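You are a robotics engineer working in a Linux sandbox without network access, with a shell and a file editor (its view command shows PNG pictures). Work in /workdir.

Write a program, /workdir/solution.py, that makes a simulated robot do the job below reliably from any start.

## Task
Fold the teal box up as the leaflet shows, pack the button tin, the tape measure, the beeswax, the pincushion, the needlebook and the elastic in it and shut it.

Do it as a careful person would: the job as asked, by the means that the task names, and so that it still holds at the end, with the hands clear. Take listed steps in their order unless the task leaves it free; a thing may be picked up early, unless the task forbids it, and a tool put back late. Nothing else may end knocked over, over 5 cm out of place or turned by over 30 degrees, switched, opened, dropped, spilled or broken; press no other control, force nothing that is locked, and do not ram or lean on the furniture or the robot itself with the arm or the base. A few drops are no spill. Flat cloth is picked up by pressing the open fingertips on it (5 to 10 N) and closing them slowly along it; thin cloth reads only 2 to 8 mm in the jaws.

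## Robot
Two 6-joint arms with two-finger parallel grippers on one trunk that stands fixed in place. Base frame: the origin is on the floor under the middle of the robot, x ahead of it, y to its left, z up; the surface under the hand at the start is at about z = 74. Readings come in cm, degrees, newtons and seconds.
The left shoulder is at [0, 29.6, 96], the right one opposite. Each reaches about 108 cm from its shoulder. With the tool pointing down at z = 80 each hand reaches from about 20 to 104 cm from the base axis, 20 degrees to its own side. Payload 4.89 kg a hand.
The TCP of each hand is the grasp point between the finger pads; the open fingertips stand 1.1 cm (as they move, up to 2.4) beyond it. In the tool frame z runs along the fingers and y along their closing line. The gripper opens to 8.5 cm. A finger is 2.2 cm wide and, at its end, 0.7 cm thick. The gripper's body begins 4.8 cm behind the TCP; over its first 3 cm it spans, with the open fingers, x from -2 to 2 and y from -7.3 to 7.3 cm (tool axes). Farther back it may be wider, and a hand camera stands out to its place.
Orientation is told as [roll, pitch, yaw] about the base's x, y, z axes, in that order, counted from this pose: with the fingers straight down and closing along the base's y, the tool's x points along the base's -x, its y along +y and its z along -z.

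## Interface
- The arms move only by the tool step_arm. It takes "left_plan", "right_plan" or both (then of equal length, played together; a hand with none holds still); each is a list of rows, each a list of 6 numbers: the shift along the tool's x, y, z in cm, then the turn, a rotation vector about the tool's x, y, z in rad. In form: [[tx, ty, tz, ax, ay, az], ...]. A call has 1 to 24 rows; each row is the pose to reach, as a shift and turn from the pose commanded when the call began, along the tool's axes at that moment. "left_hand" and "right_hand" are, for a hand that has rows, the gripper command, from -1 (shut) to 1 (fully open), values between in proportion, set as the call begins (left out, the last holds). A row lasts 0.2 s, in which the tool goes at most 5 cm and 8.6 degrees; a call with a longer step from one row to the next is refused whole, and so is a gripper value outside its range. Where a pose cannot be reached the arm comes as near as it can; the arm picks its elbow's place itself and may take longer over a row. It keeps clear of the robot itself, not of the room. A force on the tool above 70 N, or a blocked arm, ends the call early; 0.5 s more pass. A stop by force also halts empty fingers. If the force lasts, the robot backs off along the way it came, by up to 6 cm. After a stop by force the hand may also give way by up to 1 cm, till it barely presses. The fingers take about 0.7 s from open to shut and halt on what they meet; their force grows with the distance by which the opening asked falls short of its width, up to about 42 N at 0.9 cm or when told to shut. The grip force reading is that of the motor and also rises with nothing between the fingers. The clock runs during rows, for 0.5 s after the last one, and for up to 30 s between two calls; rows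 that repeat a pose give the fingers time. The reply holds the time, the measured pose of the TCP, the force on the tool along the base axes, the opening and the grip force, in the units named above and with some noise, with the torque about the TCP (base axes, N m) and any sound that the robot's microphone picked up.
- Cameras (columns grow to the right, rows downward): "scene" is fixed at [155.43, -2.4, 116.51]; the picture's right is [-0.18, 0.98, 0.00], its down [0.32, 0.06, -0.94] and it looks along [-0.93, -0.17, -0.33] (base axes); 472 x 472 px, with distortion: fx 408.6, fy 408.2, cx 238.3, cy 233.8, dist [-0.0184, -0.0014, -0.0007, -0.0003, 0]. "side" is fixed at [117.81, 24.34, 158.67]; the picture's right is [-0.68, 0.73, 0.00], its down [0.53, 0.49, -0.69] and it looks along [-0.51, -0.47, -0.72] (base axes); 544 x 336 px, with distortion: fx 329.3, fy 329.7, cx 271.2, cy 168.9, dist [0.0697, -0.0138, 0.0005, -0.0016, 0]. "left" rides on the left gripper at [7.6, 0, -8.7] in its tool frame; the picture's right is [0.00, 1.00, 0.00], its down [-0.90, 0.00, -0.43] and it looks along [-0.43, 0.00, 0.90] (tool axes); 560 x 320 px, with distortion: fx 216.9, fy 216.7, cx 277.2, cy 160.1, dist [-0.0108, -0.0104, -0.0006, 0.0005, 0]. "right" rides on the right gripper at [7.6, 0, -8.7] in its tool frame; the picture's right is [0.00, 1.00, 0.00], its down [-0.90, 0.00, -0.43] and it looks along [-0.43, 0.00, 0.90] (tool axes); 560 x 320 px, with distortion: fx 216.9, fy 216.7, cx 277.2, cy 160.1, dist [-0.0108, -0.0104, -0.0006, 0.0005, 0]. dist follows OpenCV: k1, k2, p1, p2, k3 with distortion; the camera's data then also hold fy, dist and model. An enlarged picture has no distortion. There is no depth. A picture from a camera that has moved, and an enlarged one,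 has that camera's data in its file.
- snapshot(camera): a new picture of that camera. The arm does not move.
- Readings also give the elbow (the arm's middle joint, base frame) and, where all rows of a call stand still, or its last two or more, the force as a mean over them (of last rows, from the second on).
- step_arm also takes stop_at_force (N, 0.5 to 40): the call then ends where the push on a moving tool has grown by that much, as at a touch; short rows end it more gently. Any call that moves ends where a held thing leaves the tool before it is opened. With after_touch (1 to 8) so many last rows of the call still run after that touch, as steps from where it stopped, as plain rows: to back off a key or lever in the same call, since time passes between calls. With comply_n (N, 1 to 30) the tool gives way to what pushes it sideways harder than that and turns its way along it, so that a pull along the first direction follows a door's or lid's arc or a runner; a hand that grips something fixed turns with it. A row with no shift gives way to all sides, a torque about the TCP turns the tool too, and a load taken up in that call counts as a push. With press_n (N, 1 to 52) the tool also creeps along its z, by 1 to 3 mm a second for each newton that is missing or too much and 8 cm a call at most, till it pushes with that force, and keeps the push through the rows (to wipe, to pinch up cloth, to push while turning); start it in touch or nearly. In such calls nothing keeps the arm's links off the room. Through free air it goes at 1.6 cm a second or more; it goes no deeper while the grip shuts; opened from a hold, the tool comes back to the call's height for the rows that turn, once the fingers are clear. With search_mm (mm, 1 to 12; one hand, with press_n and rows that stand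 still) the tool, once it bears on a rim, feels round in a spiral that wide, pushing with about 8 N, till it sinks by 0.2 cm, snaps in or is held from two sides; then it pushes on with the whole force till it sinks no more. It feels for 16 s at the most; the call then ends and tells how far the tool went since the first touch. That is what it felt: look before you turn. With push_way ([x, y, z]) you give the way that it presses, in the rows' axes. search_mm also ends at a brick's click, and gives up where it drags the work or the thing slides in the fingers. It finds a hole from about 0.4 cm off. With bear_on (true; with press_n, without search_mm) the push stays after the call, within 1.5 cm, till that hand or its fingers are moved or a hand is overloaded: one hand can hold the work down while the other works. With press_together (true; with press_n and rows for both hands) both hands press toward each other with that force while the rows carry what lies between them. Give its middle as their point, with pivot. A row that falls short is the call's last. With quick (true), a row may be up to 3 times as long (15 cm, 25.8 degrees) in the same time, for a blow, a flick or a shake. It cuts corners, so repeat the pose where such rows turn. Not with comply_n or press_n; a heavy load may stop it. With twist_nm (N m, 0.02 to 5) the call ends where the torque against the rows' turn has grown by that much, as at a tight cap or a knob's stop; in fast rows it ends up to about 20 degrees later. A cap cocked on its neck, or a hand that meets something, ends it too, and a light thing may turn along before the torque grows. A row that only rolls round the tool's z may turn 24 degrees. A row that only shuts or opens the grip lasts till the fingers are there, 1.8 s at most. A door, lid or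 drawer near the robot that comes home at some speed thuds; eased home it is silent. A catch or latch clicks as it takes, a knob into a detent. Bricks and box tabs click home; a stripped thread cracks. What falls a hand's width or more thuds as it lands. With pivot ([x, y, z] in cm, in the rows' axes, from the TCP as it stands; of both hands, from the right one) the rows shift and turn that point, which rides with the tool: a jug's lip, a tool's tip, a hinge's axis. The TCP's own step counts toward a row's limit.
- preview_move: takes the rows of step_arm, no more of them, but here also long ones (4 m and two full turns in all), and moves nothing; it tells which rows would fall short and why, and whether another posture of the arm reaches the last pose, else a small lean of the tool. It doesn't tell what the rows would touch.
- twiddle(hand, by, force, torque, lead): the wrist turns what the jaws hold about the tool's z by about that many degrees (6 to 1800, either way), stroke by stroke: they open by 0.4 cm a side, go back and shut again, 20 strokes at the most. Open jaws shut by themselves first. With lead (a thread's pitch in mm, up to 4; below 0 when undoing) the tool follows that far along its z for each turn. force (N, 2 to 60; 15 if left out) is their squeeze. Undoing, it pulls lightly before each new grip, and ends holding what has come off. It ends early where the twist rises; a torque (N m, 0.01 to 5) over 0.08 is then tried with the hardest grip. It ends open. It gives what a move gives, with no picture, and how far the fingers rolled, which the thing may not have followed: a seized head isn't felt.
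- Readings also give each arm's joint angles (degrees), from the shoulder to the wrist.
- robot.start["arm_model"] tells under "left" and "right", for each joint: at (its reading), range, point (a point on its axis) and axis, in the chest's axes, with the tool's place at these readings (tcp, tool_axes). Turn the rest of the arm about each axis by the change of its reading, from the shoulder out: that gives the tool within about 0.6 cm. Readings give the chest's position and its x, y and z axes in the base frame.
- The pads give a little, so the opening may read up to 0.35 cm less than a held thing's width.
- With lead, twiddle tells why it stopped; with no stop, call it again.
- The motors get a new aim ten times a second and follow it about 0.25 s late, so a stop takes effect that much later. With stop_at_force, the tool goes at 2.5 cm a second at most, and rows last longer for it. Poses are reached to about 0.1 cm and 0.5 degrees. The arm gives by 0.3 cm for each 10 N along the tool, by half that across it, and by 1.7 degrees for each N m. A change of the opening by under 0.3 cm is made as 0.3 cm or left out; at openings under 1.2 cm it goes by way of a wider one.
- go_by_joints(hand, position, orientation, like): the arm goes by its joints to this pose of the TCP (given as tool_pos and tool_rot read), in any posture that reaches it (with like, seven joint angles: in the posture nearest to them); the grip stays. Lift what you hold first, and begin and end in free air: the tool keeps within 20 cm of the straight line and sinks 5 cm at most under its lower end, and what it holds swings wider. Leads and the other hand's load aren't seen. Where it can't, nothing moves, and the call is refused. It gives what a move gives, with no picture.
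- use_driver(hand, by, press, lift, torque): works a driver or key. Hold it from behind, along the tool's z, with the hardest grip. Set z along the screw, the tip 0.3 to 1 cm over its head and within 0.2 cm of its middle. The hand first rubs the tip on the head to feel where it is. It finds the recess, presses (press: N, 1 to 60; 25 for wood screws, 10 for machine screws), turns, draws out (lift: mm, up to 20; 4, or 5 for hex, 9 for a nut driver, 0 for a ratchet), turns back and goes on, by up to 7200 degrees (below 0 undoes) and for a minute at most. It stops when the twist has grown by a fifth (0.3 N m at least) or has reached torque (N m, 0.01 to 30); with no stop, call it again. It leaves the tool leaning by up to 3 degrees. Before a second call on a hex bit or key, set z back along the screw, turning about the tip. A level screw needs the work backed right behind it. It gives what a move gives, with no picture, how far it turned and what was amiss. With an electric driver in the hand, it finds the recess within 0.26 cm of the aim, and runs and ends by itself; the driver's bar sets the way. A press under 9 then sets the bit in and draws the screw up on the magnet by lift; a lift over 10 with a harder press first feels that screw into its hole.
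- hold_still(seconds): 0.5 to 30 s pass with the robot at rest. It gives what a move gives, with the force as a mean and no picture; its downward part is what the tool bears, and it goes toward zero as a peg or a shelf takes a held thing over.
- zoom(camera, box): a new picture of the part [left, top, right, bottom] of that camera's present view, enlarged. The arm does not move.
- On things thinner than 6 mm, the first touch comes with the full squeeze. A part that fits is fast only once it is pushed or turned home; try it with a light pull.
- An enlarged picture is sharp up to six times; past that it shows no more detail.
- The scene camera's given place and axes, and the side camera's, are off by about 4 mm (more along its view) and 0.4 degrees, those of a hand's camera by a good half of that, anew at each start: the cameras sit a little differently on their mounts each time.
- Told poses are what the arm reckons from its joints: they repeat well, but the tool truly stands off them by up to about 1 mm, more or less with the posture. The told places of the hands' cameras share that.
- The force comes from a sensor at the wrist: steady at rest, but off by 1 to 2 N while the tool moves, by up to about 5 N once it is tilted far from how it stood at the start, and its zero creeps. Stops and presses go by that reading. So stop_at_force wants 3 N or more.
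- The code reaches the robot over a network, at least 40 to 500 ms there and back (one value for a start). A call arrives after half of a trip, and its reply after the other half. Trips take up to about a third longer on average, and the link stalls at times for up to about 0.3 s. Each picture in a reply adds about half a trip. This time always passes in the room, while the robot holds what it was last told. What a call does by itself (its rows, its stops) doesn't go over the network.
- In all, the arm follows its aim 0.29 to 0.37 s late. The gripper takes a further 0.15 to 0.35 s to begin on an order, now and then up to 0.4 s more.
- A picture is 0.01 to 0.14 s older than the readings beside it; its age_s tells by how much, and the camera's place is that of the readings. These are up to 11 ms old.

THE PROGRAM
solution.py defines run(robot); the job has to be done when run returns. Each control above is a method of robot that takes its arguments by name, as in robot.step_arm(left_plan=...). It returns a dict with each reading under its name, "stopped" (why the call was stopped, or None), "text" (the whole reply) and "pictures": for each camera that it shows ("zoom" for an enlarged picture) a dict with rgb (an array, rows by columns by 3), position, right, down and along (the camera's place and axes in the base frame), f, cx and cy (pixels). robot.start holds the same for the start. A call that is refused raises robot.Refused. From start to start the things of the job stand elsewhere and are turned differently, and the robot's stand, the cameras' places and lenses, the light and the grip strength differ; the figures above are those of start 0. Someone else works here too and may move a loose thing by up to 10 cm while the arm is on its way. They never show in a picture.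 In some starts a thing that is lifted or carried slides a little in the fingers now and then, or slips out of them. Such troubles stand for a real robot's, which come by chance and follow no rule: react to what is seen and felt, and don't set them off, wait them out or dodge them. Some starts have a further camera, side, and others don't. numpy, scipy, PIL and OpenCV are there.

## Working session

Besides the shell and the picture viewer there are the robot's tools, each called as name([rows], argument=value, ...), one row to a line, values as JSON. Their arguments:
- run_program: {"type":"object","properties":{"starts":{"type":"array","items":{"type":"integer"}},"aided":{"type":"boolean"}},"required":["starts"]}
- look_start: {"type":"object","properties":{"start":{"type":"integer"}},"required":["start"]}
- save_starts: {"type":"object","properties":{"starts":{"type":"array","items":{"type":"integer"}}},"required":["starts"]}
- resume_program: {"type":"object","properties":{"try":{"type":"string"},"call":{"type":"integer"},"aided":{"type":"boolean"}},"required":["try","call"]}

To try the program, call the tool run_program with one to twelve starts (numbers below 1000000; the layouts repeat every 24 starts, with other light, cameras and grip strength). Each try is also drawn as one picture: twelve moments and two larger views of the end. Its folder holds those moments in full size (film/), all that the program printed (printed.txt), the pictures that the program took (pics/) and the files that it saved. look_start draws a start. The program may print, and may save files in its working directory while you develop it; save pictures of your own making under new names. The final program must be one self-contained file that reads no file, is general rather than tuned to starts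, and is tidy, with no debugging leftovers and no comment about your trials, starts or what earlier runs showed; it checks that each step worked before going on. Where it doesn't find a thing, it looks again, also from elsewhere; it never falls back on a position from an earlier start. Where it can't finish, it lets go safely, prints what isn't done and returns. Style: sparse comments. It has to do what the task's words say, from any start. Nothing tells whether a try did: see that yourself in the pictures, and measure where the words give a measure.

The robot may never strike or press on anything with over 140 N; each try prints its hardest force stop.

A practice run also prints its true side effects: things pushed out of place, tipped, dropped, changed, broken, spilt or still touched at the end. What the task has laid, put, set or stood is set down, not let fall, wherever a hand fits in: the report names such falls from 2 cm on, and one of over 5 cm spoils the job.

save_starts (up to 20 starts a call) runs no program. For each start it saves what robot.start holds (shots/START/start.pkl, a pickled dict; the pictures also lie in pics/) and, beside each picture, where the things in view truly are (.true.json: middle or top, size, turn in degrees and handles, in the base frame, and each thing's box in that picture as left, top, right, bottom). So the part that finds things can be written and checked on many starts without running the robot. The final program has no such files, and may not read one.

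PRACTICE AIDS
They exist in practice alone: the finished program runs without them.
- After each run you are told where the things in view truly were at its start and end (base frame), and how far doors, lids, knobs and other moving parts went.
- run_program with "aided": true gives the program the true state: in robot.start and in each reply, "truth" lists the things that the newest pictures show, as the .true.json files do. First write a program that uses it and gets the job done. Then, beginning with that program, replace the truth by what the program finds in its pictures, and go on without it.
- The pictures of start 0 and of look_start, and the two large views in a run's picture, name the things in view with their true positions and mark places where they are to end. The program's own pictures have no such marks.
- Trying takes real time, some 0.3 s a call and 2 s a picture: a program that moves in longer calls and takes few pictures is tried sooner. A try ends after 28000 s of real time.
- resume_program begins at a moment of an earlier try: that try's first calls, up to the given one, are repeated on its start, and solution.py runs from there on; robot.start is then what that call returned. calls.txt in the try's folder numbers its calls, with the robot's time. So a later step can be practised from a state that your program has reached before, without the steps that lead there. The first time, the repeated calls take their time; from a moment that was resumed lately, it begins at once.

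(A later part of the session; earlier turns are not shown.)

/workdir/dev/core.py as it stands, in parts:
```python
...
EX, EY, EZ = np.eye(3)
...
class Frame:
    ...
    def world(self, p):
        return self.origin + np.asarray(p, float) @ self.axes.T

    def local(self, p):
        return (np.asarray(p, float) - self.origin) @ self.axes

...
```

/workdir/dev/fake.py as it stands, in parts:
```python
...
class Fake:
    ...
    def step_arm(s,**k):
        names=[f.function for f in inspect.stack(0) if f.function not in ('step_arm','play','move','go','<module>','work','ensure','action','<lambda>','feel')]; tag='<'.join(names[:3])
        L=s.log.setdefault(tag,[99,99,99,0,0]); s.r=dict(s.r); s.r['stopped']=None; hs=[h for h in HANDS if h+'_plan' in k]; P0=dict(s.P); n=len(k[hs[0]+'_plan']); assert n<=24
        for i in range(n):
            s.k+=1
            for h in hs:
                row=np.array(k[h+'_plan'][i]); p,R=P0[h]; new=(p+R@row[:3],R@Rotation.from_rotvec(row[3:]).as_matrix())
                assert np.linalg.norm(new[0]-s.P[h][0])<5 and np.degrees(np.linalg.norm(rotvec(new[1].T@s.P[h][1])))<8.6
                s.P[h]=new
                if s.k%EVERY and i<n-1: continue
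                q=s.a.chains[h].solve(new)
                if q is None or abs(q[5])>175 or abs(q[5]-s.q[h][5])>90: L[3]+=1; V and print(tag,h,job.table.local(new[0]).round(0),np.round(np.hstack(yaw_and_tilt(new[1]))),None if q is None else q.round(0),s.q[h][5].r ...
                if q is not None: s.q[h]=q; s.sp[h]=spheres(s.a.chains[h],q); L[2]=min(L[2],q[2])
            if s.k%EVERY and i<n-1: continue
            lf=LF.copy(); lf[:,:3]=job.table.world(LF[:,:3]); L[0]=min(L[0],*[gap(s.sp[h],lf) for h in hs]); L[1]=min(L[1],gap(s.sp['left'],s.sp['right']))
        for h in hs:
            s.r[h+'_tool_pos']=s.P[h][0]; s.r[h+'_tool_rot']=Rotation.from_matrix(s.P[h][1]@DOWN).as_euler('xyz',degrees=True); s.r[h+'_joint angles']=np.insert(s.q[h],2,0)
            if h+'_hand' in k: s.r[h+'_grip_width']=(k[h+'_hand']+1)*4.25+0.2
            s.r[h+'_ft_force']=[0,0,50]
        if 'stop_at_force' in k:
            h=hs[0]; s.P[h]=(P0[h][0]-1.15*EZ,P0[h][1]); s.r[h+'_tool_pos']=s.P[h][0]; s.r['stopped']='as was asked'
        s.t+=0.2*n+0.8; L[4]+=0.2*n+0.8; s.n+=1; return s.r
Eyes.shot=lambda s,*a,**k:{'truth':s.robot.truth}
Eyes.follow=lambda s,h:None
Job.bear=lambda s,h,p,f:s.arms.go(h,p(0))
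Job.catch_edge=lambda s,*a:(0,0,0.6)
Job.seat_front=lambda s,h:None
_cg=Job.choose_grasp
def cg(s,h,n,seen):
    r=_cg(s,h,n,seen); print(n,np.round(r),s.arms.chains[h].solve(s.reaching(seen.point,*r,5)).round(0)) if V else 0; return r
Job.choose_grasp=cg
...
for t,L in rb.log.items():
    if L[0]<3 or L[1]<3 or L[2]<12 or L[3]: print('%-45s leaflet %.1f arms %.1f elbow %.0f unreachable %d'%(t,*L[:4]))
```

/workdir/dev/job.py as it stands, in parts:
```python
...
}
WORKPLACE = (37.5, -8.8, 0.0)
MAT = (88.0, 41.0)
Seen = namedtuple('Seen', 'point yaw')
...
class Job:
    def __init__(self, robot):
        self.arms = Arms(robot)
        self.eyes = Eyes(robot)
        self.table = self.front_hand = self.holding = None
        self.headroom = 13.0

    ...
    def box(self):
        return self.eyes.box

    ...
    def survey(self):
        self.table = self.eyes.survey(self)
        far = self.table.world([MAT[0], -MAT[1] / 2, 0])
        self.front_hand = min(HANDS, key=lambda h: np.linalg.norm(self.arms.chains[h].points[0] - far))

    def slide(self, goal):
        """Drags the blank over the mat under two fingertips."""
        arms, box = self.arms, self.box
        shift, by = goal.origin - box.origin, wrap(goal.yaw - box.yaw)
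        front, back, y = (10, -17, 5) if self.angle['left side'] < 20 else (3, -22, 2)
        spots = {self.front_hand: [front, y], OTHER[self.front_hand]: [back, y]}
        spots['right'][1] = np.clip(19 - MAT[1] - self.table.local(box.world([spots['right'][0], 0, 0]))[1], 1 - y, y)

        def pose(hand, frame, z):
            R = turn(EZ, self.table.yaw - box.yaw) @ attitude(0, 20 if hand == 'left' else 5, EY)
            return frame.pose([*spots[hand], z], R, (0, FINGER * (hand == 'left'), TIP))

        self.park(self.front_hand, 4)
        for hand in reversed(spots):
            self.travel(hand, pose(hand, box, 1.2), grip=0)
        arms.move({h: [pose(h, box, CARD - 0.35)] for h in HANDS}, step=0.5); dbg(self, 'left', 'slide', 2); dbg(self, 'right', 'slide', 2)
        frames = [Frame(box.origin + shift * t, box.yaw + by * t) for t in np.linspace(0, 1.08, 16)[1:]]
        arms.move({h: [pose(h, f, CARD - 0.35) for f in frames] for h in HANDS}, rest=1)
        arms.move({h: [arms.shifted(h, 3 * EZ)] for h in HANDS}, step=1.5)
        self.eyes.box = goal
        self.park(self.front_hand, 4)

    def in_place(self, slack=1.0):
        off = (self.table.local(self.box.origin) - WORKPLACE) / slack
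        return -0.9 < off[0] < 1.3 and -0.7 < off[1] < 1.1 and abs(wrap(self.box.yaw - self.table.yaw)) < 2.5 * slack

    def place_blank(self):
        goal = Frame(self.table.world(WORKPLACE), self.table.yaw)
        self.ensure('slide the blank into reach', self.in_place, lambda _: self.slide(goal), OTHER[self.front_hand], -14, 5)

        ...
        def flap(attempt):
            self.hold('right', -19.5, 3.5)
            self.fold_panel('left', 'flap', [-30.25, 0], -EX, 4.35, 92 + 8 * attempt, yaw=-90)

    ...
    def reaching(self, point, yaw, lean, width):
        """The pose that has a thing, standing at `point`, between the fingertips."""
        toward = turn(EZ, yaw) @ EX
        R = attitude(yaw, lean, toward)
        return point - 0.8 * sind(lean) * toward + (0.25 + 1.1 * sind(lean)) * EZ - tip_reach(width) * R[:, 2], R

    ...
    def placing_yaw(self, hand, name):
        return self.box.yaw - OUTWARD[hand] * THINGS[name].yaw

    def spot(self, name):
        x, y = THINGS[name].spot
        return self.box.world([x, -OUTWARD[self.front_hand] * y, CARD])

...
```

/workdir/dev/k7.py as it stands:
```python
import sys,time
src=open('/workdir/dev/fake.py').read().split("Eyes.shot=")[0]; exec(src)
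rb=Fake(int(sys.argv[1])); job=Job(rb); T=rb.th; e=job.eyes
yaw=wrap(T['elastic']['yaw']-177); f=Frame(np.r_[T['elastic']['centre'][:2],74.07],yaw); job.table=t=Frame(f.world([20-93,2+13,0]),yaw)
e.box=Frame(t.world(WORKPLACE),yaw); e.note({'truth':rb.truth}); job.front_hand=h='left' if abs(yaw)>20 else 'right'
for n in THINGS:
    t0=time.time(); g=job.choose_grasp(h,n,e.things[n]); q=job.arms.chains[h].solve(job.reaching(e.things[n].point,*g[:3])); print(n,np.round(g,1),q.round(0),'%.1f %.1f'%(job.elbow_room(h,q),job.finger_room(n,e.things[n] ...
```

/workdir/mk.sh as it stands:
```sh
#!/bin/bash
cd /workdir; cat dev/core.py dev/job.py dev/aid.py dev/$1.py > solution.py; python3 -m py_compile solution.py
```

run_program(starts=[0,14,8,3,7,22], aided=true)

```text
start 0: the program ran to its end; ended at 517 s after 206 calls; force stops 1, the hardest at 81 N; side effects: none; picture: runs/044_start0/film.png
truly, at the start (base frame, cm): teal box middle [63.5, -22.9, 74.4], turned 101.0 degrees; button tin middle [102.0, -31.0, 75.9], turned 180.0 degrees; teal box inside top [63.3, -22.9, 74.5], turned 101.0 degrees; tape measure middle [93.0, -22.0, 75.8], turned 180.0 degrees; beeswax middle [102.0, -13.0, 75.8], turned 180.0 degrees; pincushion middle [93.0, -31.0, 75.9], turned 180.0 degrees; needlebook middle [102.0, -22.1, 75.8], turned -176.0 degrees; elastic middle [93.0, -13.0, 75.8], turned 177.0 degrees; helicopter leaflet middle [48.0, -48.9, 87.3], turned 0.0 degrees; lower rotor middle [62.5, -62.3, 74.7], turned 0.0 degrees; teal box left back ear middle [54.7, -37.1, 74.4], turned to 0.0 degrees (shut 90.0, open 0.0); helicopter frame middle [56.5, -68.5, 75.8], turned 0.0 degrees; teal box left lid wing middle [43.5, -38.2, 74.4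], turned to 0.0 degrees (shut 90.0, open 0.0); teal box left side middle [65.8, -35.0, 74.4], turned to 0.0 degrees (shut 90.0, open 0.0); teal box right back ear middle [50.1, -13.0, 74.3], turned to 0.0 degrees (shut 90.0, open 0.0)
truly, at the end (base frame, cm): teal box middle [57.2, -7.2, 74.3], turned 90.0 degrees; button tin middle [102.0, -31.0, 75.9], turned 180.0 degrees; teal box inside top [57.0, -7.2, 74.4], turned 90.0 degrees; tape measure middle [93.0, -22.0, 75.8], turned 180.0 degrees; beeswax middle [102.0, -13.0, 75.8], turned 180.0 degrees; pincushion middle [93.0, -31.0, 75.9], turned 180.0 degrees; needlebook middle [102.0, -22.1, 75.8], turned -176.0 degrees; elastic middle [93.0, -13.0, 75.8], turned 177.0 degrees; teal box right lid wing middle [34.6, 1.6, 76.3], turned to 96.3 degrees (shut 90.0, open 0.0); teal box left lid wing middle [34.8, -16.2, 76.3], turned to 99.4 degrees (shut 90.0, open 0.0); teal box lid middle [35.0, -7.3, 74.3], turned to 0.0 degrees (shut 90.0, open 0.0); teal box lid flap middle [24.7, -7.4, 74.3], turned to 0.2 degrees (shut 90.0, open 0.0); teal box right back ear middle [48.8, -0.5, 77.0], turned to 89.8 degrees (shut 90.0, open 0.0); teal box left back ear middle [48.9, -14.0, 76.9], turned to 90.0 degrees (shut 90.0, open 0.0); teal box back wall middle [45.8, -7.3, 74.3], turned to -0.0 degrees (shut 90.0, open 0.0); teal box right side middle [57.1, 2.5, 76.9], turned to 89.2 degrees (shut 90.0, open 0.0)
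truly, parts that move: teal box left back ear turns from 90 (shut) to 0 (open) degrees: 0 at the start, -56.1 to 167.4 on the way, 90 at the end; teal box left lid wing turns from 90 (shut) to 0 (open) degrees: 0 at the start, 0 to 166.9 on the way, 99.4 at the end; teal box left side turns from 90 (shut) to 0 (open) degrees: 0 at the start, 0 to 154.2 on the way, 89.6 at the end; teal box right back ear turns from 90 (shut) to 0 (open) degrees: 0 at the start, -50.7 to 166.1 on the way, 89.8 at the end; teal box right side turns from 90 (shut) to 0 (open) degrees: 0.1 at the start, -2.5 to 152.7 on the way, 89.2 at the end; teal box right front ear turns from 90 (shut) to 0 (open) degrees: 0 at the start, -50.8 to 166.7 on the way, 89.6 at the end; teal box right lid wing turns from 90 (shut) to 0 (open) degrees: 0 at the start, -2.3 to 166 on the way, 96.3 at the end; teal box back wall turns from 90 (shut) to 0 (open) degrees: 0 at the start, -0.1 to 0 on the way, -0 at the end
TROUBLE could not fold the lid's flap

start 14: the program ran to its end; ended at 664 s after 310 calls; force stops 0; side effects: none; picture: runs/044_start14/film.png
truly, at the start (base frame, cm): teal box middle [64.0, -13.4, 74.3], turned 78.0 degrees; button tin middle [102.0, -31.0, 75.9], turned -180.0 degrees; teal box inside top [63.9, -13.4, 74.4], turned 78.0 degrees; tape measure middle [93.0, -22.0, 75.8], turned -180.0 degrees; beeswax middle [102.0, -13.0, 75.8], turned -180.0 degrees; pincushion middle [93.0, -31.0, 75.9], turned -180.0 degrees; needlebook middle [102.0, -22.0, 75.8], turned -176.0 degrees; elastic middle [93.0, -13.0, 75.8], turned 177.0 degrees; helicopter leaflet middle [48.0, -48.9, 87.3], turned 0.0 degrees; lower rotor middle [62.5, -62.3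, 74.7], turned 0.0 degrees; teal box right back ear middle [55.5, 0.9, 74.3], turned to 0.0 degrees (shut 90.0, open 0.0); helicopter frame middle [56.5, -68.5, 75.8], turned 0.0 degrees; teal box left side middle [61.5, -25.5, 74.3], turned to 0.0 degrees (shut 90.0, open 0.0); teal box right lid wing middle [44.4, 2.2, 74.3], turned to 0.0 degrees (shut 90.0, open 0.0); teal box right side middle [66.6, -1.4, 74.3], turned to 0.0 degrees (shut 90.0, open 0.0); teal box left back ear middle [50.5, -23.1, 74.3], turned to 0.0 degrees (shut 90.0, open 0.0)
truly, at the end (base frame, cm): teal box middle [58.4, -7.2, 74.3], turned 90.0 degrees; button tin middle [62.2, -13.3, 75.4], turned 178.0 degrees; teal box inside top [58.2, -7.2, 74.4], turned 90.0 degrees; tape measure middle [57.4, -7.5, 75.3], turned 178.0 degrees; beeswax middle [62.2, -0.8, 75.3], turned -142.0 degrees; pincushion middle [62.7, -6.8, 75.4], turned -120.0 degrees; needlebook middle [54.2, -12.5, 75.3], turned 53.0 degrees; elastic middle [54.1, -3.3, 75.3], turned -180.0 degrees; teal box left back ear middle [50.0, -14.0, 76.9], turned to 89.5 degrees (shut 90.0, open 0.0); teal box lid middle [57.7, -7.2, 79.4], turned to 93.5 degrees (shut 90.0, open 0.0); teal box left lid wing middle [58.0, -16.5, 77.3], turned to 89.6 degrees (shut 90.0, open 0.0); teal box back wall middle [49.6, -7.3, 76.9], turned to 87.7 degrees (shut 90.0, open 0.0); teal box left side middle [58.4, -16.9, 76.9], turned to 89.6 degrees (shut 90.0, open 0.0); teal box right back ear middle [50.0, -0.6, 76.9], turned to 89.5 degrees (shut 90.0, open 0.0); teal box wall top middle [66.7, -7.2, 79.6], turned to 92.8 degrees (shut 90.0, open 0.0); teal box left front ear middle [66.7, -13.9, 76.9], turned to 89.6 degrees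 (shut 90.0, open 0.0)
truly, parts that move: teal box right back ear turns from 90 (shut) to 0 (open) degrees: 0 at the start, -68.7 to 167.1 on the way, 89.5 at the end; teal box left side turns from 90 (shut) to 0 (open) degrees: 0 at the start, 0 to 155.1 on the way, 89.6 at the end; teal box right lid wing turns from 90 (shut) to 0 (open) degrees: 0 at the start, -1.9 to 167.1 on the way, 95.3 at the end; teal box right side turns from 90 (shut) to 0 (open) degrees: 0 at the start, -1.4 to 157.9 on the way, 90.6 at the end; teal box left back ear turns from 90 (shut) to 0 (open) degrees: 0 at the start, -59.2 to 167.4 on the way, 89.5 at the end; teal box back wall turns from 90 (shut) to 0 (open) degrees: -0 at the start, -0.1 to 90.5 on the way, 87.7 at the end; teal box lid turns from 90 (shut) to 0 (open) degrees: -0 at the start, -0.7 to 93.5 on the way, 93.5 at the end; teal box right front ear turns from 90 (shut) to 0 (open) degrees: -0 at the start, -68.7 to 167.3 on the way, 89.6 at the end
END

start 8: the program ran to its end; ended at 680 s after 313 calls; force stops 0; side effects: kit box lid is still touched; picture: runs/044_start8/film.png
truly, at the start (base frame, cm): teal box middle [68.4, -23.3, 74.3], turned 80.0 degrees; button tin middle [107.0, -36.0, 75.9], turned -180.0 degrees; teal box inside top [68.2, -23.3, 74.4], turned 80.0 degrees; tape measure middle [98.0, -27.0, 75.8], turned -180.0 degrees; beeswax middle [107.0, -18.0, 75.8], turned -180.0 degrees; pincushion middle [98.0, -36.0, 75.9], turned -180.0 degrees; needlebook middle [107.0, -27.0, 75.8], turned -176.0 degrees; elastic middle [98.0, -18.0, 75.8], turned 177.0 degrees; helicopter leaflet middle [53.0, -53.9, 87.3], turned 0.0 degrees; teal box left back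 ear middle [55.1, -33.4, 74.3], turned to 0.0 degrees (shut 90.0, open 0.0); teal box left side middle [66.2, -35.4, 74.3], turned to 0.0 degrees (shut 90.0, open 0.0); teal box left lid wing middle [44.3, -30.4, 74.3], turned to 0.0 degrees (shut 90.0, open 0.0); lower rotor middle [67.5, -67.3, 74.7], turned 0.0 degrees; teal box left front ear middle [77.3, -37.4, 74.3], turned to -0.0 degrees (shut 90.0, open 0.0); teal box back wall middle [57.3, -21.3, 74.3], turned to -0.0 degrees (shut 90.0, open 0.0); teal box right lid wing middle [48.3, -8.2, 74.3], turned to 0.0 degrees (shut 90.0, open 0.0)
truly, at the end (base frame, cm): teal box middle [62.9, -11.9, 74.3], turned 91.0 degrees; button tin middle [66.7, -17.8, 75.4], turned 166.0 degrees; teal box inside top [62.7, -11.9, 74.4], turned 91.0 degrees; tape measure middle [61.8, -12.1, 75.3], turned -179.0 degrees; beeswax middle [66.5, -5.6, 75.3], turned -138.0 degrees; pincushion middle [67.0, -11.5, 75.4], turned -134.0 degrees; needlebook middle [58.9, -16.9, 75.3], turned 54.0 degrees; elastic middle [58.6, -8.0, 75.3], turned -179.0 degrees; teal box back wall middle [54.1, -11.9, 76.9], turned to 87.2 degrees (shut 90.0, open 0.0); teal box wall top middle [71.2, -11.8, 79.6], turned to 93.3 degrees (shut 90.0, open 0.0); teal box lid flap middle [70.4, -11.8, 78.8], turned to 90.7 degrees (shut 90.0, open 0.0); teal box lid middle [62.1, -11.9, 80.3], turned to 87.7 degrees (shut 90.0, open 0.0); teal box right back ear middle [54.5, -5.2, 76.9], turned to 89.4 degrees (shut 90.0, open 0.0); teal box inner wall middle [70.8, -11.8, 76.9], turned to 85.9 degrees (shut 90.0, open 0.0); teal box left back ear middle [54.6, -18.6, 76.9], turned to 89.5 degrees (shut 90.0, open 0.0); teal box front wall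 middle [71.5, -11.8, 76.9], turned to 89.5 degrees (shut 90.0, open 0.0)
truly, parts that move: teal box left back ear turns from 90 (shut) to 0 (open) degrees: 0 at the start, -62.1 to 167.1 on the way, 89.5 at the end; teal box left side turns from 90 (shut) to 0 (open) degrees: 0 at the start, 0 to 156 on the way, 90.3 at the end; teal box left lid wing turns from 90 (shut) to 0 (open) degrees: 0 at the start, 0 to 170.7 on the way, 90.1 at the end; teal box left front ear turns from 90 (shut) to 0 (open) degrees: -0 at the start, -62.1 to 168.2 on the way, 89.6 at the end; teal box back wall turns from 90 (shut) to 0 (open) degrees: -0 at the start, -0.1 to 90.5 on the way, 87.2 at the end; teal box right lid wing turns from 90 (shut) to 0 (open) degrees: 0 at the start, -1.8 to 164.8 on the way, 95 at the end; teal box right back ear turns from 90 (shut) to 0 (open) degrees: 0 at the start, -41.6 to 169.9 on the way, 89.4 at the end; teal box right side turns from 90 (shut) to 0 (open) degrees: 0 at the start, -1.8 to 150.2 on the way, 89.6 at the end
TROUBLE the left hand fell short

start 3: the program ran to its end; ended at 441 s after 191 calls; force stops 0; side effects: none; picture: runs/044_start3/film.png
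truly, at the start (base frame, cm): teal box middle [58.4, -15.7, 74.3], turned 116.0 degrees; button tin middle [102.0, -31.0, 75.9], turned 180.0 degrees; teal box inside top [58.2, -15.7, 74.4], turned 116.0 degrees; tape measure middle [93.0, -22.0, 75.8], turned 180.0 degrees; beeswax middle [102.0, -13.0, 75.8], turned 180.0 degrees; pincushion middle [93.0, -31.0, 75.9], turned 180.0 degrees; needlebook middle [102.0, -22.1, 75.8], turned -176.0 degrees; elastic middle [93.0, -13.0, 75.8], turned 177.0 degrees; helicopter leaflet middle [48.0, -48.9, 87.3], turned 0.0 degrees; teal box left lid wing middle [43.2, -35.7, 74.4], turned to 0.1 degrees (shut 90.0, open 0.0); teal box left back ear middle [53.7, -31.7, 74.3], turned to 0.0 degrees (shut 90.0, open 0.0); teal box lid middle [38.5, -25.4, 74.4], turned to 0.2 degrees (shut 90.0, open 0.0); teal box lid flap middle [29.3, -30.0, 74.5], turned to -0.0 degrees (shut 90.0, open 0.0); teal box back wall middle [48.2, -20.7, 74.3], turned to 0.3 degrees (shut 90.0, open 0.0); teal box left side middle [63.8, -26.7, 74.3], turned to -0.0 degrees (shut 90.0, open 0.0); teal box right side middle [52.9, -4.6, 74.3], turned to 0.0 degrees (shut 90.0, open 0.0)
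truly, at the end (base frame, cm): teal box middle [57.4, -7.0, 74.3], turned 92.0 degrees; button tin middle [102.0, -31.0, 75.9], turned 180.0 degrees; teal box inside top [57.2, -7.0, 74.4], turned 92.0 degrees; tape measure middle [93.0, -22.0, 75.8], turned 180.0 degrees; beeswax middle [102.0, -13.0, 75.8], turned 180.0 degrees; pincushion middle [93.0, -31.0, 75.9], turned 180.0 degrees; needlebook middle [102.0, -22.1, 75.8], turned -176.0 degrees; elastic middle [93.0, -13.0, 75.8], turned 177.0 degrees; teal box right lid wing middle [34.5, 1.1, 76.3], turned to 95.6 degrees (shut 90.0, open 0.0); teal box left lid wing middle [35.3, -16.8, 76.3], turned to 97.1 degrees (shut 90.0, open 0.0); teal box lid middle [35.3, -7.9, 74.3], turned to 0.0 degrees (shut 90.0, open 0.0); teal box lid flap middle [24.9, -8.3, 74.3], turned to 0.0 degrees (shut 90.0, open 0.0); teal box right back ear middle [48.8, -0.6, 77.0], turned to 90.6 degrees (shut 90.0, open 0.0); teal box left back ear middle [49.3, -14.1, 77.0], turned to 89.5 degrees (shut 90.0, open 0.0); teal box back wall middle [46.0, -7.5, 74.3], turned to -0.0 degrees (shut 90.0, open 0.0); teal box right side middle [57.0, 2.7, 76.9], turned to 89.2 degrees (shut 90.0, open 0.0)
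truly, parts that move: teal box left lid wing turns from 90 (shut) to 0 (open) degrees: 0.1 at the start, 0.1 to 168.4 on the way, 97.1 at the end; teal box left back ear turns from 90 (shut) to 0 (open) degrees: 0 at the start, -58.1 to 167.7 on the way, 89.5 at the end; teal box lid turns from 90 (shut) to 0 (open) degrees: 0.2 at the start, 0 to 0.4 on the way, 0 at the end; teal box lid flap turns from 90 (shut) to 0 (open) degrees: -0 at the start, -0 to -0 on the way, 0 at the end; teal box back wall turns from 90 (shut) to 0 (open) degrees: 0.3 at the start, -0.1 to 0.3 on the way, -0 at the end; teal box left side turns from 90 (shut) to 0 (open) degrees: -0 at the start, -0 to 154.8 on the way, 89.2 at the end; teal box right side turns from 90 (shut) to 0 (open) degrees: 0 at the start, -1.5 to 152 on the way, 89.2 at the end; teal box right front ear turns from 90 (shut) to 0 (open) degrees: -0 at the start, -48.2 to 167 on the way, 89.6 at the end
TROUBLE could not fold the lid's flap

start 7: the program ran to its end; ended at 438 s after 196 calls; force stops 0; side effects: none; picture: runs/044_start7/film.png
truly, at the start (base frame, cm): teal box middle [62.5, -12.2, 74.3], turned 126.0 degrees; button tin middle [102.0, -31.0, 75.9], turned -180.0 degrees; teal box inside top [62.4, -12.3, 74.4], turned 126.0 degrees; tape measure middle [93.0, -22.0, 75.8], turned -180.0 degrees; beeswax middle [102.0, -13.0, 75.8], turned -180.0 degrees; pincushion middle [93.0, -31.0, 75.9], turned -180.0 degrees; needlebook middle [102.0, -22.0, 75.8], turned -176.0 degrees; elastic middle [93.0, -13.0, 75.8], turned 177.0 degrees; helicopter leaflet middle [48.0, -48.9, 87.3], turned 0.0 degrees; box leaflet middle [92.9, -47.8, 87.3], turned -177.0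 degrees; teal box left back ear middle [60.6, -28.8, 74.3], turned to 0.0 degrees (shut 90.0, open 0.0); teal box left lid wing middle [50.9, -34.5, 74.4], turned to 0.0 degrees (shut 90.0, open 0.0); lower rotor middle [62.5, -62.3, 74.7], turned 0.0 degrees; teal box left side middle [69.7, -22.2, 74.3], turned to -0.0 degrees (shut 90.0, open 0.0); teal box right front ear middle [64.4, 4.4, 74.3], turned to 0.0 degrees (shut 90.0, open 0.0); teal box right side middle [55.3, -2.2, 74.3], turned to 0.0 degrees (shut 90.0, open 0.0)
truly, at the end (base frame, cm): teal box middle [57.3, -7.2, 74.3], turned 93.0 degrees; button tin middle [102.0, -31.0, 75.9], turned -180.0 degrees; teal box inside top [57.1, -7.2, 74.4], turned 93.0 degrees; tape measure middle [93.0, -22.0, 75.8], turned -180.0 degrees; beeswax middle [102.0, -13.0, 75.8], turned -180.0 degrees; pincushion middle [93.0, -31.0, 75.9], turned -180.0 degrees; needlebook middle [102.0, -22.0, 75.8], turned -176.0 degrees; elastic middle [93.0, -13.0, 75.8], turned 177.0 degrees; teal box right lid wing middle [34.5, 0.7, 76.3], turned to 95.9 degrees (shut 90.0, open 0.0); teal box left lid wing middle [35.3, -17.2, 76.3], turned to 97.9 degrees (shut 90.0, open 0.0); teal box lid middle [35.2, -8.2, 74.3], turned to 0.0 degrees (shut 90.0, open 0.0); teal box lid flap middle [24.9, -8.7, 74.3], turned to 0.1 degrees (shut 90.0, open 0.0); teal box right back ear middle [48.7, -0.9, 77.0], turned to 89.2 degrees (shut 90.0, open 0.0); teal box left back ear middle [49.3, -14.4, 77.0], turned to 89.7 degrees (shut 90.0, open 0.0); teal box back wall middle [46.0, -7.7, 74.3], turned to -0.0 degrees (shut 90.0, open 0.0); teal box right side middle [56.9, 2.4, 76.9], turned to 89.2 degrees (shut 90.0,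 open 0.0)
truly, parts that move: teal box left back ear turns from 90 (shut) to 0 (open) degrees: 0 at the start, -57.3 to 167.7 on the way, 89.7 at the end; teal box left lid wing turns from 90 (shut) to 0 (open) degrees: 0 at the start, 0 to 169.8 on the way, 97.9 at the end; teal box left side turns from 90 (shut) to 0 (open) degrees: -0 at the start, -0 to 154.6 on the way, 89.2 at the end; teal box right front ear turns from 90 (shut) to 0 (open) degrees: 0 at the start, -44.5 to 166 on the way, 89.6 at the end; teal box right side turns from 90 (shut) to 0 (open) degrees: 0 at the start, -1.2 to 151 on the way, 89.2 at the end; teal box right back ear turns from 90 (shut) to 0 (open) degrees: 0 at the start, -44.4 to 169.3 on the way, 89.2 at the end; teal box front wall turns from 90 (shut) to 0 (open) degrees: -0 at the start, -0 to 89.8 on the way, 89.5 at the end; teal box left front ear turns from 90 (shut) to 0 (open) degrees: -0 at the start, -57.4 to 168.7 on the way, 89.6 at the end
TROUBLE could not fold the lid's flap

start 22: the program ran to its end; ended at 485 s after 191 calls; force stops 0; side effects: none; picture: runs/044_start22/film.png
truly, at the start (base frame, cm): teal box middle [60.1, -22.4, 74.3], turned 67.0 degrees; button tin middle [102.0, -36.0, 75.9], turned 180.0 degrees; teal box inside top [59.9, -22.3, 74.4], turned 67.0 degrees; tape measure middle [93.0, -27.0, 75.8], turned 180.0 degrees; beeswax middle [102.0, -18.0, 75.8], turned 180.0 degrees; pincushion middle [93.0, -36.0, 75.9], turned 180.0 degrees; needlebook middle [102.0, -27.1, 75.8], turned -176.0 degrees; elastic middle [93.0, -18.0, 75.8], turned 177.0 degrees; helicopter leaflet middle [48.0, -53.9, 87.3], turned 0.0 degrees; teal box right back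 ear middle [54.4, -6.7, 74.3], turned to 0.0 degrees (shut 90.0, open 0.0); teal box right lid wing middle [43.7, -3.3, 74.3], turned to 0.0 degrees (shut 90.0, open 0.0); teal box left side middle [55.3, -33.7, 74.3], turned to 0.0 degrees (shut 90.0, open 0.0); teal box left front ear middle [65.7, -38.1, 74.3], turned to -0.0 degrees (shut 90.0, open 0.0); teal box right side middle [64.8, -11.0, 74.3], turned to 0.0 degrees (shut 90.0, open 0.0); teal box left back ear middle [44.9, -29.4, 74.3], turned to 0.0 degrees (shut 90.0, open 0.0); teal box front wall middle [70.5, -26.7, 74.3], turned to -0.0 degrees (shut 90.0, open 0.0)
truly, at the end (base frame, cm): teal box middle [57.2, -12.2, 74.3], turned 89.0 degrees; button tin middle [102.0, -36.0, 75.9], turned 180.0 degrees; teal box inside top [57.0, -12.2, 74.4], turned 89.0 degrees; tape measure middle [93.0, -27.0, 75.8], turned 180.0 degrees; beeswax middle [102.0, -18.0, 75.8], turned 180.0 degrees; pincushion middle [93.0, -36.0, 75.9], turned 180.0 degrees; needlebook middle [102.0, -27.1, 75.8], turned -176.0 degrees; elastic middle [93.0, -18.0, 75.8], turned 177.0 degrees; teal box right lid wing middle [34.9, -2.9, 76.3], turned to 96.4 degrees (shut 90.0, open 0.0); teal box left lid wing middle [34.6, -20.8, 76.3], turned to 97.7 degrees (shut 90.0, open 0.0); teal box lid middle [35.1, -11.9, 74.3], turned to 0.0 degrees (shut 90.0, open 0.0); teal box lid flap middle [24.7, -11.8, 74.3], turned to 0.1 degrees (shut 90.0, open 0.0); teal box right back ear middle [49.0, -5.4, 76.9], turned to 90.1 degrees (shut 90.0, open 0.0); teal box left back ear middle [48.8, -18.8, 76.9], turned to 90.5 degrees (shut 90.0, open 0.0); teal box back wall middle [45.9, -12.0, 74.3], turned to -0.0 degrees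 (shut 90.0, open 0.0); teal box left side middle [57.1, -21.8, 76.9], turned to 90.0 degrees (shut 90.0, open 0.0)
truly, parts that move: teal box right back ear turns from 90 (shut) to 0 (open) degrees: 0 at the start, -52.7 to 166.9 on the way, 90.1 at the end; teal box right lid wing turns from 90 (shut) to 0 (open) degrees: 0 at the start, -2.6 to 166.2 on the way, 96.4 at the end; teal box left side turns from 90 (shut) to 0 (open) degrees: 0 at the start, 0 to 153.9 on the way, 90 at the end; teal box left front ear turns from 90 (shut) to 0 (open) degrees: -0 at the start, -55.2 to 167 on the way, 89.6 at the end; teal box right side turns from 90 (shut) to 0 (open) degrees: 0 at the start, -1.4 to 153.2 on the way, 90 at the end; teal box left back ear turns from 90 (shut) to 0 (open) degrees: 0 at the start, -55.2 to 169.2 on the way, 90.5 at the end; teal box front wall turns from 90 (shut) to 0 (open) degrees: -0 at the start, -0 to 90.6 on the way, 89.5 at the end; teal box back wall turns from 90 (shut) to 0 (open) degrees: -0 at the start, -0.1 to -0 on the way, -0 at the end
TROUBLE could not fold the lid's flap
```

```bash
cd /workdir; for d in $(ls -d runs/04[4-9]* runs/05* 2>/dev/null); do echo == $d; grep -v "held thing left\| shut \| pulled \|pushed\|above\|gripped" $d/log.txt | cut -c1-130 | sed 's/ box \[/ [/; s/  */ /g' | tr '\n' '|' | cut -c1-2600; echo; done
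```

```text
== runs/044_start0
18 t36 [37.99 -9.76] 1.7 |27 t54 [37.56 -8.94] 0.3 |42 t91 [37.6 -9.32] 0.0 P=87|52 t125 [37.64 -9.24] -0.3 PF=90 PB=90|68 t167 [37.56 -9.16] -0.3 N=88|78 t200 [37.56 -9.18] -0.2 NF=90 NB=90|93 t238 [37.36 -9.14] -0.3 WT=93|102 t258 [37.36 -9.14] -0.3 FW=26| ! 117 heard: click, click']|123 t307 [37.73 -9.21] 0.1 FW=90 WT=83 IW=97|125 r seat [8.3 0. 5.6] F [-7. -4. 22.] w 0.0 H42|128 t319 [37.73 -9.21] 0.1 WT=90 IW=89| ! 135 stopped in row 3 (right hand): the force on the tool passed its limit at 81 N (the readings are from after the stop); the c|fold the right wing: stopped in row 3 (right hand): the force on the tool passed its limit at 81 N (the readings are from after th|140 t345 [37.38 -9.03] 0.5 |153 t383 [37.37 -8.87] 0.3 NW=99|169 t425 [37.38 -9.12] 0.6 PW=96| ! 170 left hand out of reach, approached as far as the arm can: row 16 (row 16: the arm would meet the robot's body; short by 3.4|fold the lid's flap: the left hand fell short|175 t442 [37.33 -9.08] 0.2 | ! 180 left hand out of reach, approached as far as the arm can: row 15 (row 15: the arm would meet the robot's body; short by 0.4|fold the lid's flap: the left hand fell short|185 t466 [37.28 -9.13] 0.5 | ! 190 left hand out of reach, approached as far as the arm can: row 15 (row 15: the arm would meet the robot's body; short by 0.4|fold the lid's flap: the left hand fell short|195 t491 [37.23 -9.13] 0.3 | ! 200 left hand out of reach, approached as far as the arm can: row 15 (row 15: the arm would meet the robot's body; short by 0.4|fold the lid's flap: the left hand fell short|206 t516 [37.17 -9.17] 0.3 |TROUBLE could not fold the lid's flap|

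== runs/044_start14
18 t31 [38.1 -9.21] -0.6 |32 t64 [38.12 -9.46] -1.1 P=14|42 t91 [38.12 -9.66] -1.1 P=92|52 t122 [38.14 -9.6 ] -1.4 P=88 PF=89 PB=89|68 t159 [38.04 -9.48] -1.4 N=88|78 t190 [38.04 -9.48] -1.4 NF=89 NB=89|93 t224 [37.9 -9.38] -1.2 WT=93|100 t239 [37.9 -9.38] -1.2 FW=26| ! 120 heard: click, click']|126 t293 [38.54 -9.36] 0.3 P=91 FW=90 WT=85 IW=94|128 r seat [8.3 0. 5.6] F [-5. -3. 22.] w 0.0 H44|131 t304 [38.48 -9.36] 0.2 WT=91 IW=88|145 t335 [38.06 -9.11] 0.2 NW=98|161 t371 [38.02 -9.43] 0.5 PW=96|169 t394 [38.17 -9.38] 0.2 FL=49|183 t424 [38.03 -9.32] 0.2 BW=29 NW=90|193 r ground 74.92 yaw -224 lean 40 span 6.8 [ 44.7 -24.3 1. ] F [ 1. -1. 1.] w 6.83 H1|200 r set 0.05 [ 4.2 -6.6 1.1] F [ 1. -1. -0.] w 4.52 H1|206 t465 [37.94 -9.24] 0.3 |210 r ground 74.94 yaw -182 lean 18 span 6.8 [ 35.5 -14.9 0.5] F [-0. -0. 1.] w 6.83 H1|217 r set 0.09 [-0.7 -0.3 0.7] F [ 0. -1. 0.] w 4.52 H1|222 t490 [37.94 -9.24] 0.3 |228 r ground 74.94 yaw -163 lean 36 span 6.0 [44.8 -5.7 1.1] F [-0. -1. 0.] w 6.01 H1|235 r set 0.10 [4.1 6.7 1.2] F [-1. -0. -0.] w 3.8 H0|241 t534 [37.94 -9.24] 0.3 |245 r ground 74.90 yaw -242 lean 25 span 6.8 [ 35.2 -24.5 0.6] F [ 0. -1. 1.] w 6.86 H0|252 r set 0.04 [4.7 0.4 0.8] F [-0. -1. 1.] w 4.59 H0|257 t560 [37.94 -9.24] 0.3 |261 r ground 74.92 yaw -186 lean 33 span 6.5 [ 44.7 -15. 0.9] F [-0. -1. 1.] w 6.47 H1|268 r set 0.07 [-4.2 -5.4 1.1] F [-0. -1. 2.] w 3.89 H1|273 t589 [37.94 -9.24] 0.3 |277 r ground 74.98 yaw -183 lean 18 span 5.2 [35.5 -5.9 0.9] F [-0. -1. 0.] w 5.28 H0|284 r set 0.09 [-4.1 4. 0.9] F [ 0. -1. 0.] w 2.9 H0|289 t614 [37.94 -9.24] 0.3 |297 r lid60 [ 7. -0. 12.6] F [-1. -1. 1.] w 8.45 H22|302 r flap104 [ 4.8 -0. 9.6] F [ 5. -1. 2.] w 4.55 H1|303 r in [ 5.2 -0. 6.9] F [ 4. -1. 1.] w 4.55 H1|310 t664 [38.37 -9.23] 0.3 BW=88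 LID=94 FL=90|

== runs/044_start22
18 t36 [ 37.93 -10.37] -5.0 |27 t54 [37.6 -9.18] -1.2 |41 t91 [37.64 -9.34] -1.6 P=87|51 t124 [37.66 -9.32] -1.4 PF=90 PB=90|67 t166 [37.56 -9.24] -1.6 N=88|77 t199 [37.56 -9.24] -1.6 NF=90 NB=91|93 t238 [37.46 -9.16] -1.6 WT=93|100 t255 [37.46 -9.16] -1.6 FW=26| ! 117 heard: click, click']|120 t303 [37.73 -9.16] -1.0 P=90 FW=90 WT=82 IW=97|122 r seat [ 8.3 -0.1 5.6] F [-8. -4. 24.] w 0.0 H42|125 t315 [37.73 -9.16] -1.0 WT=94 IW=85|139 t352 [37.49 -8.94] -1.1 NW=98|155 t393 [37.43 -9.12] -0.8 PW=96| ! 156 left hand out of reach, approached as far as the arm can: row 16 (row 16: the arm would meet the robot's body; short by 3.4|fold the lid's flap: the left hand fell short|161 t409 [37.38 -9.07] -1.1 | ! 166 left hand out of reach, approached as far as the arm can: row 16 (row 16: the arm would meet the robot's body; short by 3.4|fold the lid's flap: the left hand fell short|171 t434 [37.32 -9.08] -0.6 | ! 176 left hand out of reach, approached as far as the arm can: row 15 (row 15: the arm would meet the robot's body; short by 0.4|fold the lid's flap: the left hand fell short|181 t458 [37.28 -9.11] -0.6 | ! 186 left hand out of reach, approached as far as the arm can: row 15 (row 15: the arm would meet the robot's body; short by 0.4|fold the lid's flap: the left hand fell short|191 t484 [37.18 -9.17] -0.5 |TROUBLE could not fold the lid's flap|

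== runs/044_start3
18 t31 [37.28 -9.81] 5.7 |27 t46 [37.54 -9.04] 1.5 |41 t80 [37.56 -9.22] 1.4 P=86|51 t110 [37.64 -9.18] 1.4 PF=89 PB=91|67 t150 [37.64 -9.18] 1.4 N=88|77 t182 [37.66 -9.18] 1.4 NF=89 NB=90|93 t217 [37.54 -9.12] 1.4 WT=93|100 t233 [37.54 -9.12] 1.4 FW=26| ! 114 heard: click, click']|120 t276 [37.93 -9.11] 2.0 P=89 FW=90 WT=83 IW=96|122 r seat [ 8.3 -0. 5.6] F [-4. -2. 21.] w 0.0 H42|125 t288 [37.91 -9.11] 1.9 WT=90 IW=90|139 t320 [37.56 -8.81] 2.0 NW=97|155 t357 [37.52 -9.03] 2.3 PW=96| ! 156 left hand out of reach, approached as far as the arm can: row 16 (row 16: the arm would meet the robot's body; short by 3.4|fold the lid's flap: the left hand fell short|161 t372 [37.48 -8.93] 2.3 | ! 166 left hand out of reach, approached as far as the arm can: row 16 (row 16: the arm would meet the robot's body; short by 3.4|fold the lid's flap: the left hand fell short|171 t395 [37.48 -8.93] 2.3 | ! 176 left hand out of reach, approached as far as the arm can: row 16 (row 16: the arm would meet the robot's body; short by 3.4|fold the lid's flap: the left hand fell short|181 t418 [37.37 -8.97] 2.2 | ! 186 left hand out of reach, approached as far as the arm can: row 16 (row 16: the arm would meet the robot's body; short by 3.6|fold the lid's flap: the left hand fell short|191 t440 [37.37 -8.97] 2.2 |TROUBLE could not fold the lid's flap|

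== runs/044_start7
18 t32 [ 37.27 -10.17] 7.5 |27 t47 [37.46 -9.1 ] 2.1 |41 t80 [37.48 -9.36] 1.7 P=85|51 t111 [37.48 -9.34] 1.7 PF=91 PB=89|67 t148 [37.38 -9.26] 1.7 N=87|77 t180 [37.4 -9.26] 1.7 NF=91 NB=90|92 t214 [37.36 -9.28] 2.0 WT=93|100 t229 [37.38 -9.3 ] 1.9 FW=25| ! 115 heard: click, click']|122 t274 [37.77 -9.34] 2.3 P=89 FW=90 WT=83 IW=96|124 r seat [8.3 0.1 5.7] F [-4. -0. 21.] w 0.0 H42|127 t285 [37.77 -9.34] 2.3 WT=90 IW=90|141 t316 [37.46 -9.05] 2.5 NW=98|158 t355 [37.43 -9.32] 2.7 PW=96| ! 159 left hand out of reach, approached as far as the arm can: row 15 (row 15: the arm would meet the robot's body; short by 3.6|fold the lid's flap: the left hand fell short|164 t370 [37.36 -9.21] 2.7 | ! 169 left hand out of reach, approached as far as the arm can: row 15 (row 15: the arm would meet the robot's body; short by 3.4|fold the lid's flap: the left hand fell short|175 t393 [37.32 -9.22] 2.5 | ! 180 left hand out of reach, approached as far as the arm can: row 15 (row 15: the arm would meet the robot's body; short by 3.6|fold the lid's flap: the left hand fell short|186 t416 [37.32 -9.22] 2.5 | ! 191 left hand out of reach, approached as far as the arm can: row 14 (row 14: the arm would meet the robot's body; short by 0.4|fold the lid's flap: the left hand fell short|196 t438 [37.32 -9.22] 2.5 |TROUBLE could not fold the lid's flap|

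== runs/044_start8
18 t32 [38.26 -9.89] -0.8 |27 t48 [37.64 -8.94] -0.3 |41 t81 [37.66 -9.16] -0.3 P=85|turn in the left ears: the ear is caught|49 t101 [37.59 -9.17] -0.6 PF=22 PB=-18|63 t140 [37.62 -9.16] -0.5 PF=90 PB=90|80 t179 [37.58 -9.18] -0.6 N=88|90 t211 [37.6 -9.18] -0.6 NF=90 NB=91|105 t246 [37.5 -9.08] -0.6 WT=93|113 t262 [37.5 -9.08] -0.6 FW=26| ! 130 heard: click, click']|133 t306 [37.79 -9.06] -0.2 P=89 FW=90 WT=82 IW=97|135 r seat [ 8.3 -0. 5.6] F [-8. -2. 23.] w 0.0 H42|138 t318 [37.76 -9.06] -0.3 WT=92 IW=87|152 t350 [37.47 -8.82] -0.2 NW=98|168 t388 [37.47 -8.98] 0.2 PW=95|176 t410 [37.62 -8.98] -0.0 FL=49|190 t443 [37.57 -8.93] 0.3 BW=29 NW=90|199 r ground 74.92 yaw -216 lean 36 span 6.8 [ 45. -24.9 0.9] F [-1. 0. 1.] w 6.85 H-0|206 r set 0.07 [ 4.1 -6.3 1.1] F [-1. -0. 1.] w 4.61 H-0|211 t484 [37.44 -8.86] 0.3 |215 r ground 74.97 yaw -186 lean 18 span 6.8 [ 35.9 -15.4 0.6] F [-0. -0. 0.] w 6.78 H-1|222 r set 0.05 [-0.6 -0.3 0.7] F [-0. -0. 1.] w 4.54 H-0|227 t509 [37.44 -8.86] 0.3 |234 r ground 74.92 yaw -167 lean 36 span 6.0 [45.3 -6.2 1.1] F [-1. 1. 0.] w 6.05 H-0|241 r set 0.03 [4.1 6.6 1.1] F [1. 1. 0.] w 3.81 H0|247 t556 [37.44 -8.86] 0.3 |251 r ground 74.94 yaw -227 lean 25 span 6.8 [ 36. -24.7 0.7] F [-1. -0. 2.] w 6.78 H0|258 r set 0.10 [4.6 0.3 0.9] F [-0. 0. 0.] w 4.51 H0|264 t583 [37.44 -8.86] 0.3 |268 r ground 74.93 yaw -187 lean 33 span 6.5 [ 45.3 -15.4 0.9] F [-1. 0. 0.] w 6.43 H-0|275 r set 0.07 [-4.3 -5.4 1.1] F [ 1. -2. 1.] w 3.84 H0|280 t612 [37.44 -8.86] 0.3 |284 r ground 74.96 yaw -183 lean 18 span 5.2 [35.9 -6.3 0.9] F [-0. -0. 0.] w 5.25 H-1|291 r set 0.08 [-4. 3.9 0.9] F [0. 0. 0.] w 2.91 H-0|296 t638 [37.44 -8.84] 0.3 |304 r lid60 [ 7. 0. 12.6] F [-2. -0. 0.] w 8.45 H22|309 r flap104 [4.8 0. 9.6] F [ 6. -1. 1.] w 4.51 H0|310 r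 in [5.3 0. 6.9] F [ 5. -2. 0.] w 4.48 H0| ! 312 right hand out of reach, approached as far as the arm can: row 2 (row 2: the arm would meet the other arm; short by 0.6 cm |shut the lid: the right hand fell short| ! 313 left hand out of reach, approached as far as the arm can: row 1 (row 1: the arm would meet the other arm; short by 1.4 cm a|TROUBLE the left hand fell short|
```

```bash
cd /workdir
python3 - <<'P'
s=open('dev/job.py').read()
def rep(a,b):
    global s
    assert a in s,a
    s=s.replace(a,b)
rep("WORKPLACE = (37.5, -8.8, 0.0)\n","")
rep("self.table = self.front_hand = self.holding = None","self.table = self.workplace = self.front_hand = self.holding = None")
rep("""np.linalg.norm(self.arms.chains[h].points[0] - far))
""","""np.linalg.norm(self.arms.chains[h].points[0] - far))
        # The blank is worked along the mat's free side, as near as leaves room for a hand behind the lid's flap.
        behind = self.table.world([37.0 - 34.6, -8.8, 0])
        self.workplace = Frame(self.table.world([37.0 + np.clip(25.2 - behind[0], 0, 4), -8.8, 0]), self.table.yaw)
""")
rep("off = (self.table.local(self.box.origin) - WORKPLACE) / slack","off = self.workplace.local(self.box.origin) / slack")
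rep("-0.9 < off[0] < 1.3","-0.7 < off[0] < 1.2")
rep("        goal = Frame(self.table.world(WORKPLACE), self.table.yaw)\n","")
rep("lambda _: self.slide(goal)","self.slide")
rep("def slide(self, goal):","def slide(self, _):")
rep("""        arms, box = self.arms, self.box
        shift, by""","""        arms, box, goal = self.arms, self.box, self.workplace
        shift, by""")
open('dev/job.py','w').write(s)
s=open('dev/fake.py').read()
rep("Eyes.follow=lambda s,h:None","""Eyes.follow=lambda s,h:None
_put=Job.put
def put(s,h,n,g):
    _put(s,h,n,g); rb.th[n].update(centre=s.spot(n),yaw=s.placing_yaw(h,n))
Job.put=put""")
rep("s.P[h]=(P0[h][0]-1.15*EZ,P0[h][1]); s.r[h+'_tool_pos']=s.P[h][0]; s.r['stopped']='as was asked'","s.P[h]=(P0[h][0]-2.9*EZ,P0[h][1]); s.r[h+'_tool_pos']=s.P[h][0]; s.r['stopped']='as was asked'")
rep("if 'stop_at_force' in k:","if k.get('stop_at_force',99)<10:")
rep("s.reaching(seen.point,*r,5)","s.reaching(seen.point,*r[:3])")
rep("if L[0]<3 or L[1]<3","if L[0]<3.5 or L[1]<4")
open('dev/fake.py','w').write(s)
P
sed -i 's/Frame(t.world(WORKPLACE),yaw)/Frame(t.world([38,-8.8,0]),yaw)/' dev/k7.py
(python3 dev/fake.py 0 2; echo; python3 dev/fake.py 8 2) 2>&1 | tail -50
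```

```text
time 542 calls 203
travel<lift_edge<fold_panel                   leaflet 2.6 arms 4.0 elbow 54 unreachable 0
lift_edge<fold_panel<wall                     leaflet 3.1 arms 8.0 elbow 97 unreachable 0
fold_panel<wall<fold_side                     leaflet 2.4 arms 3.8 elbow 95 unreachable 0
fold_ear<turn_in<fold_side                    leaflet 3.3 arms 4.8 elbow 74 unreachable 0
tuck_front<roll<fold_front                    leaflet 14.6 arms 2.0 elbow 34 unreachable 0
lift_off<tuck_front<roll                      leaflet 17.4 arms 2.5 elbow 83 unreachable 0
fold_panel<crease_lid                         leaflet 3.6 arms 3.4 elbow 99 unreachable 0
lift_edge<fold_panel<flap                     leaflet 31.0 arms 2.8 elbow 99 unreachable 0
fold_panel<flap<crease_lid                    leaflet 31.2 arms 2.1 elbow 99 unreachable 0
shut_lid                                      leaflet 17.3 arms 1.0 elbow 56 unreachable 0
lift_off<shut_lid                             leaflet 17.4 arms 1.6 elbow 99 unreachable 0

time 544 calls 203
travel<lift_edge<fold_panel                   leaflet 3.4 arms 4.0 elbow 52 unreachable 0
fold_panel<wall<fold_side                     leaflet 3.6 arms 3.8 elbow 85 unreachable 0
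tuck_front<roll<fold_front                    leaflet 16.4 arms 2.1 elbow 33 unreachable 0
lift_off<tuck_front<roll                      leaflet 18.0 arms 3.0 elbow 83 unreachable 0
fold_panel<crease_lid                         leaflet 4.3 arms 3.4 elbow 99 unreachable 0
lift_edge<fold_panel<flap                     leaflet 32.1 arms 2.9 elbow 99 unreachable 0
fold_panel<flap<crease_lid                    leaflet 32.0 arms 2.1 elbow 99 unreachable 0
travel<hold_corner<shut_lid                   leaflet 40.2 arms 3.5 elbow 83 unreachable 0
shut_lid                                      leaflet 17.7 arms 0.3 elbow 56 unreachable 0
lift_off<shut_lid                             leaflet 17.8 arms 0.9 elbow 99 unreachable 0
```

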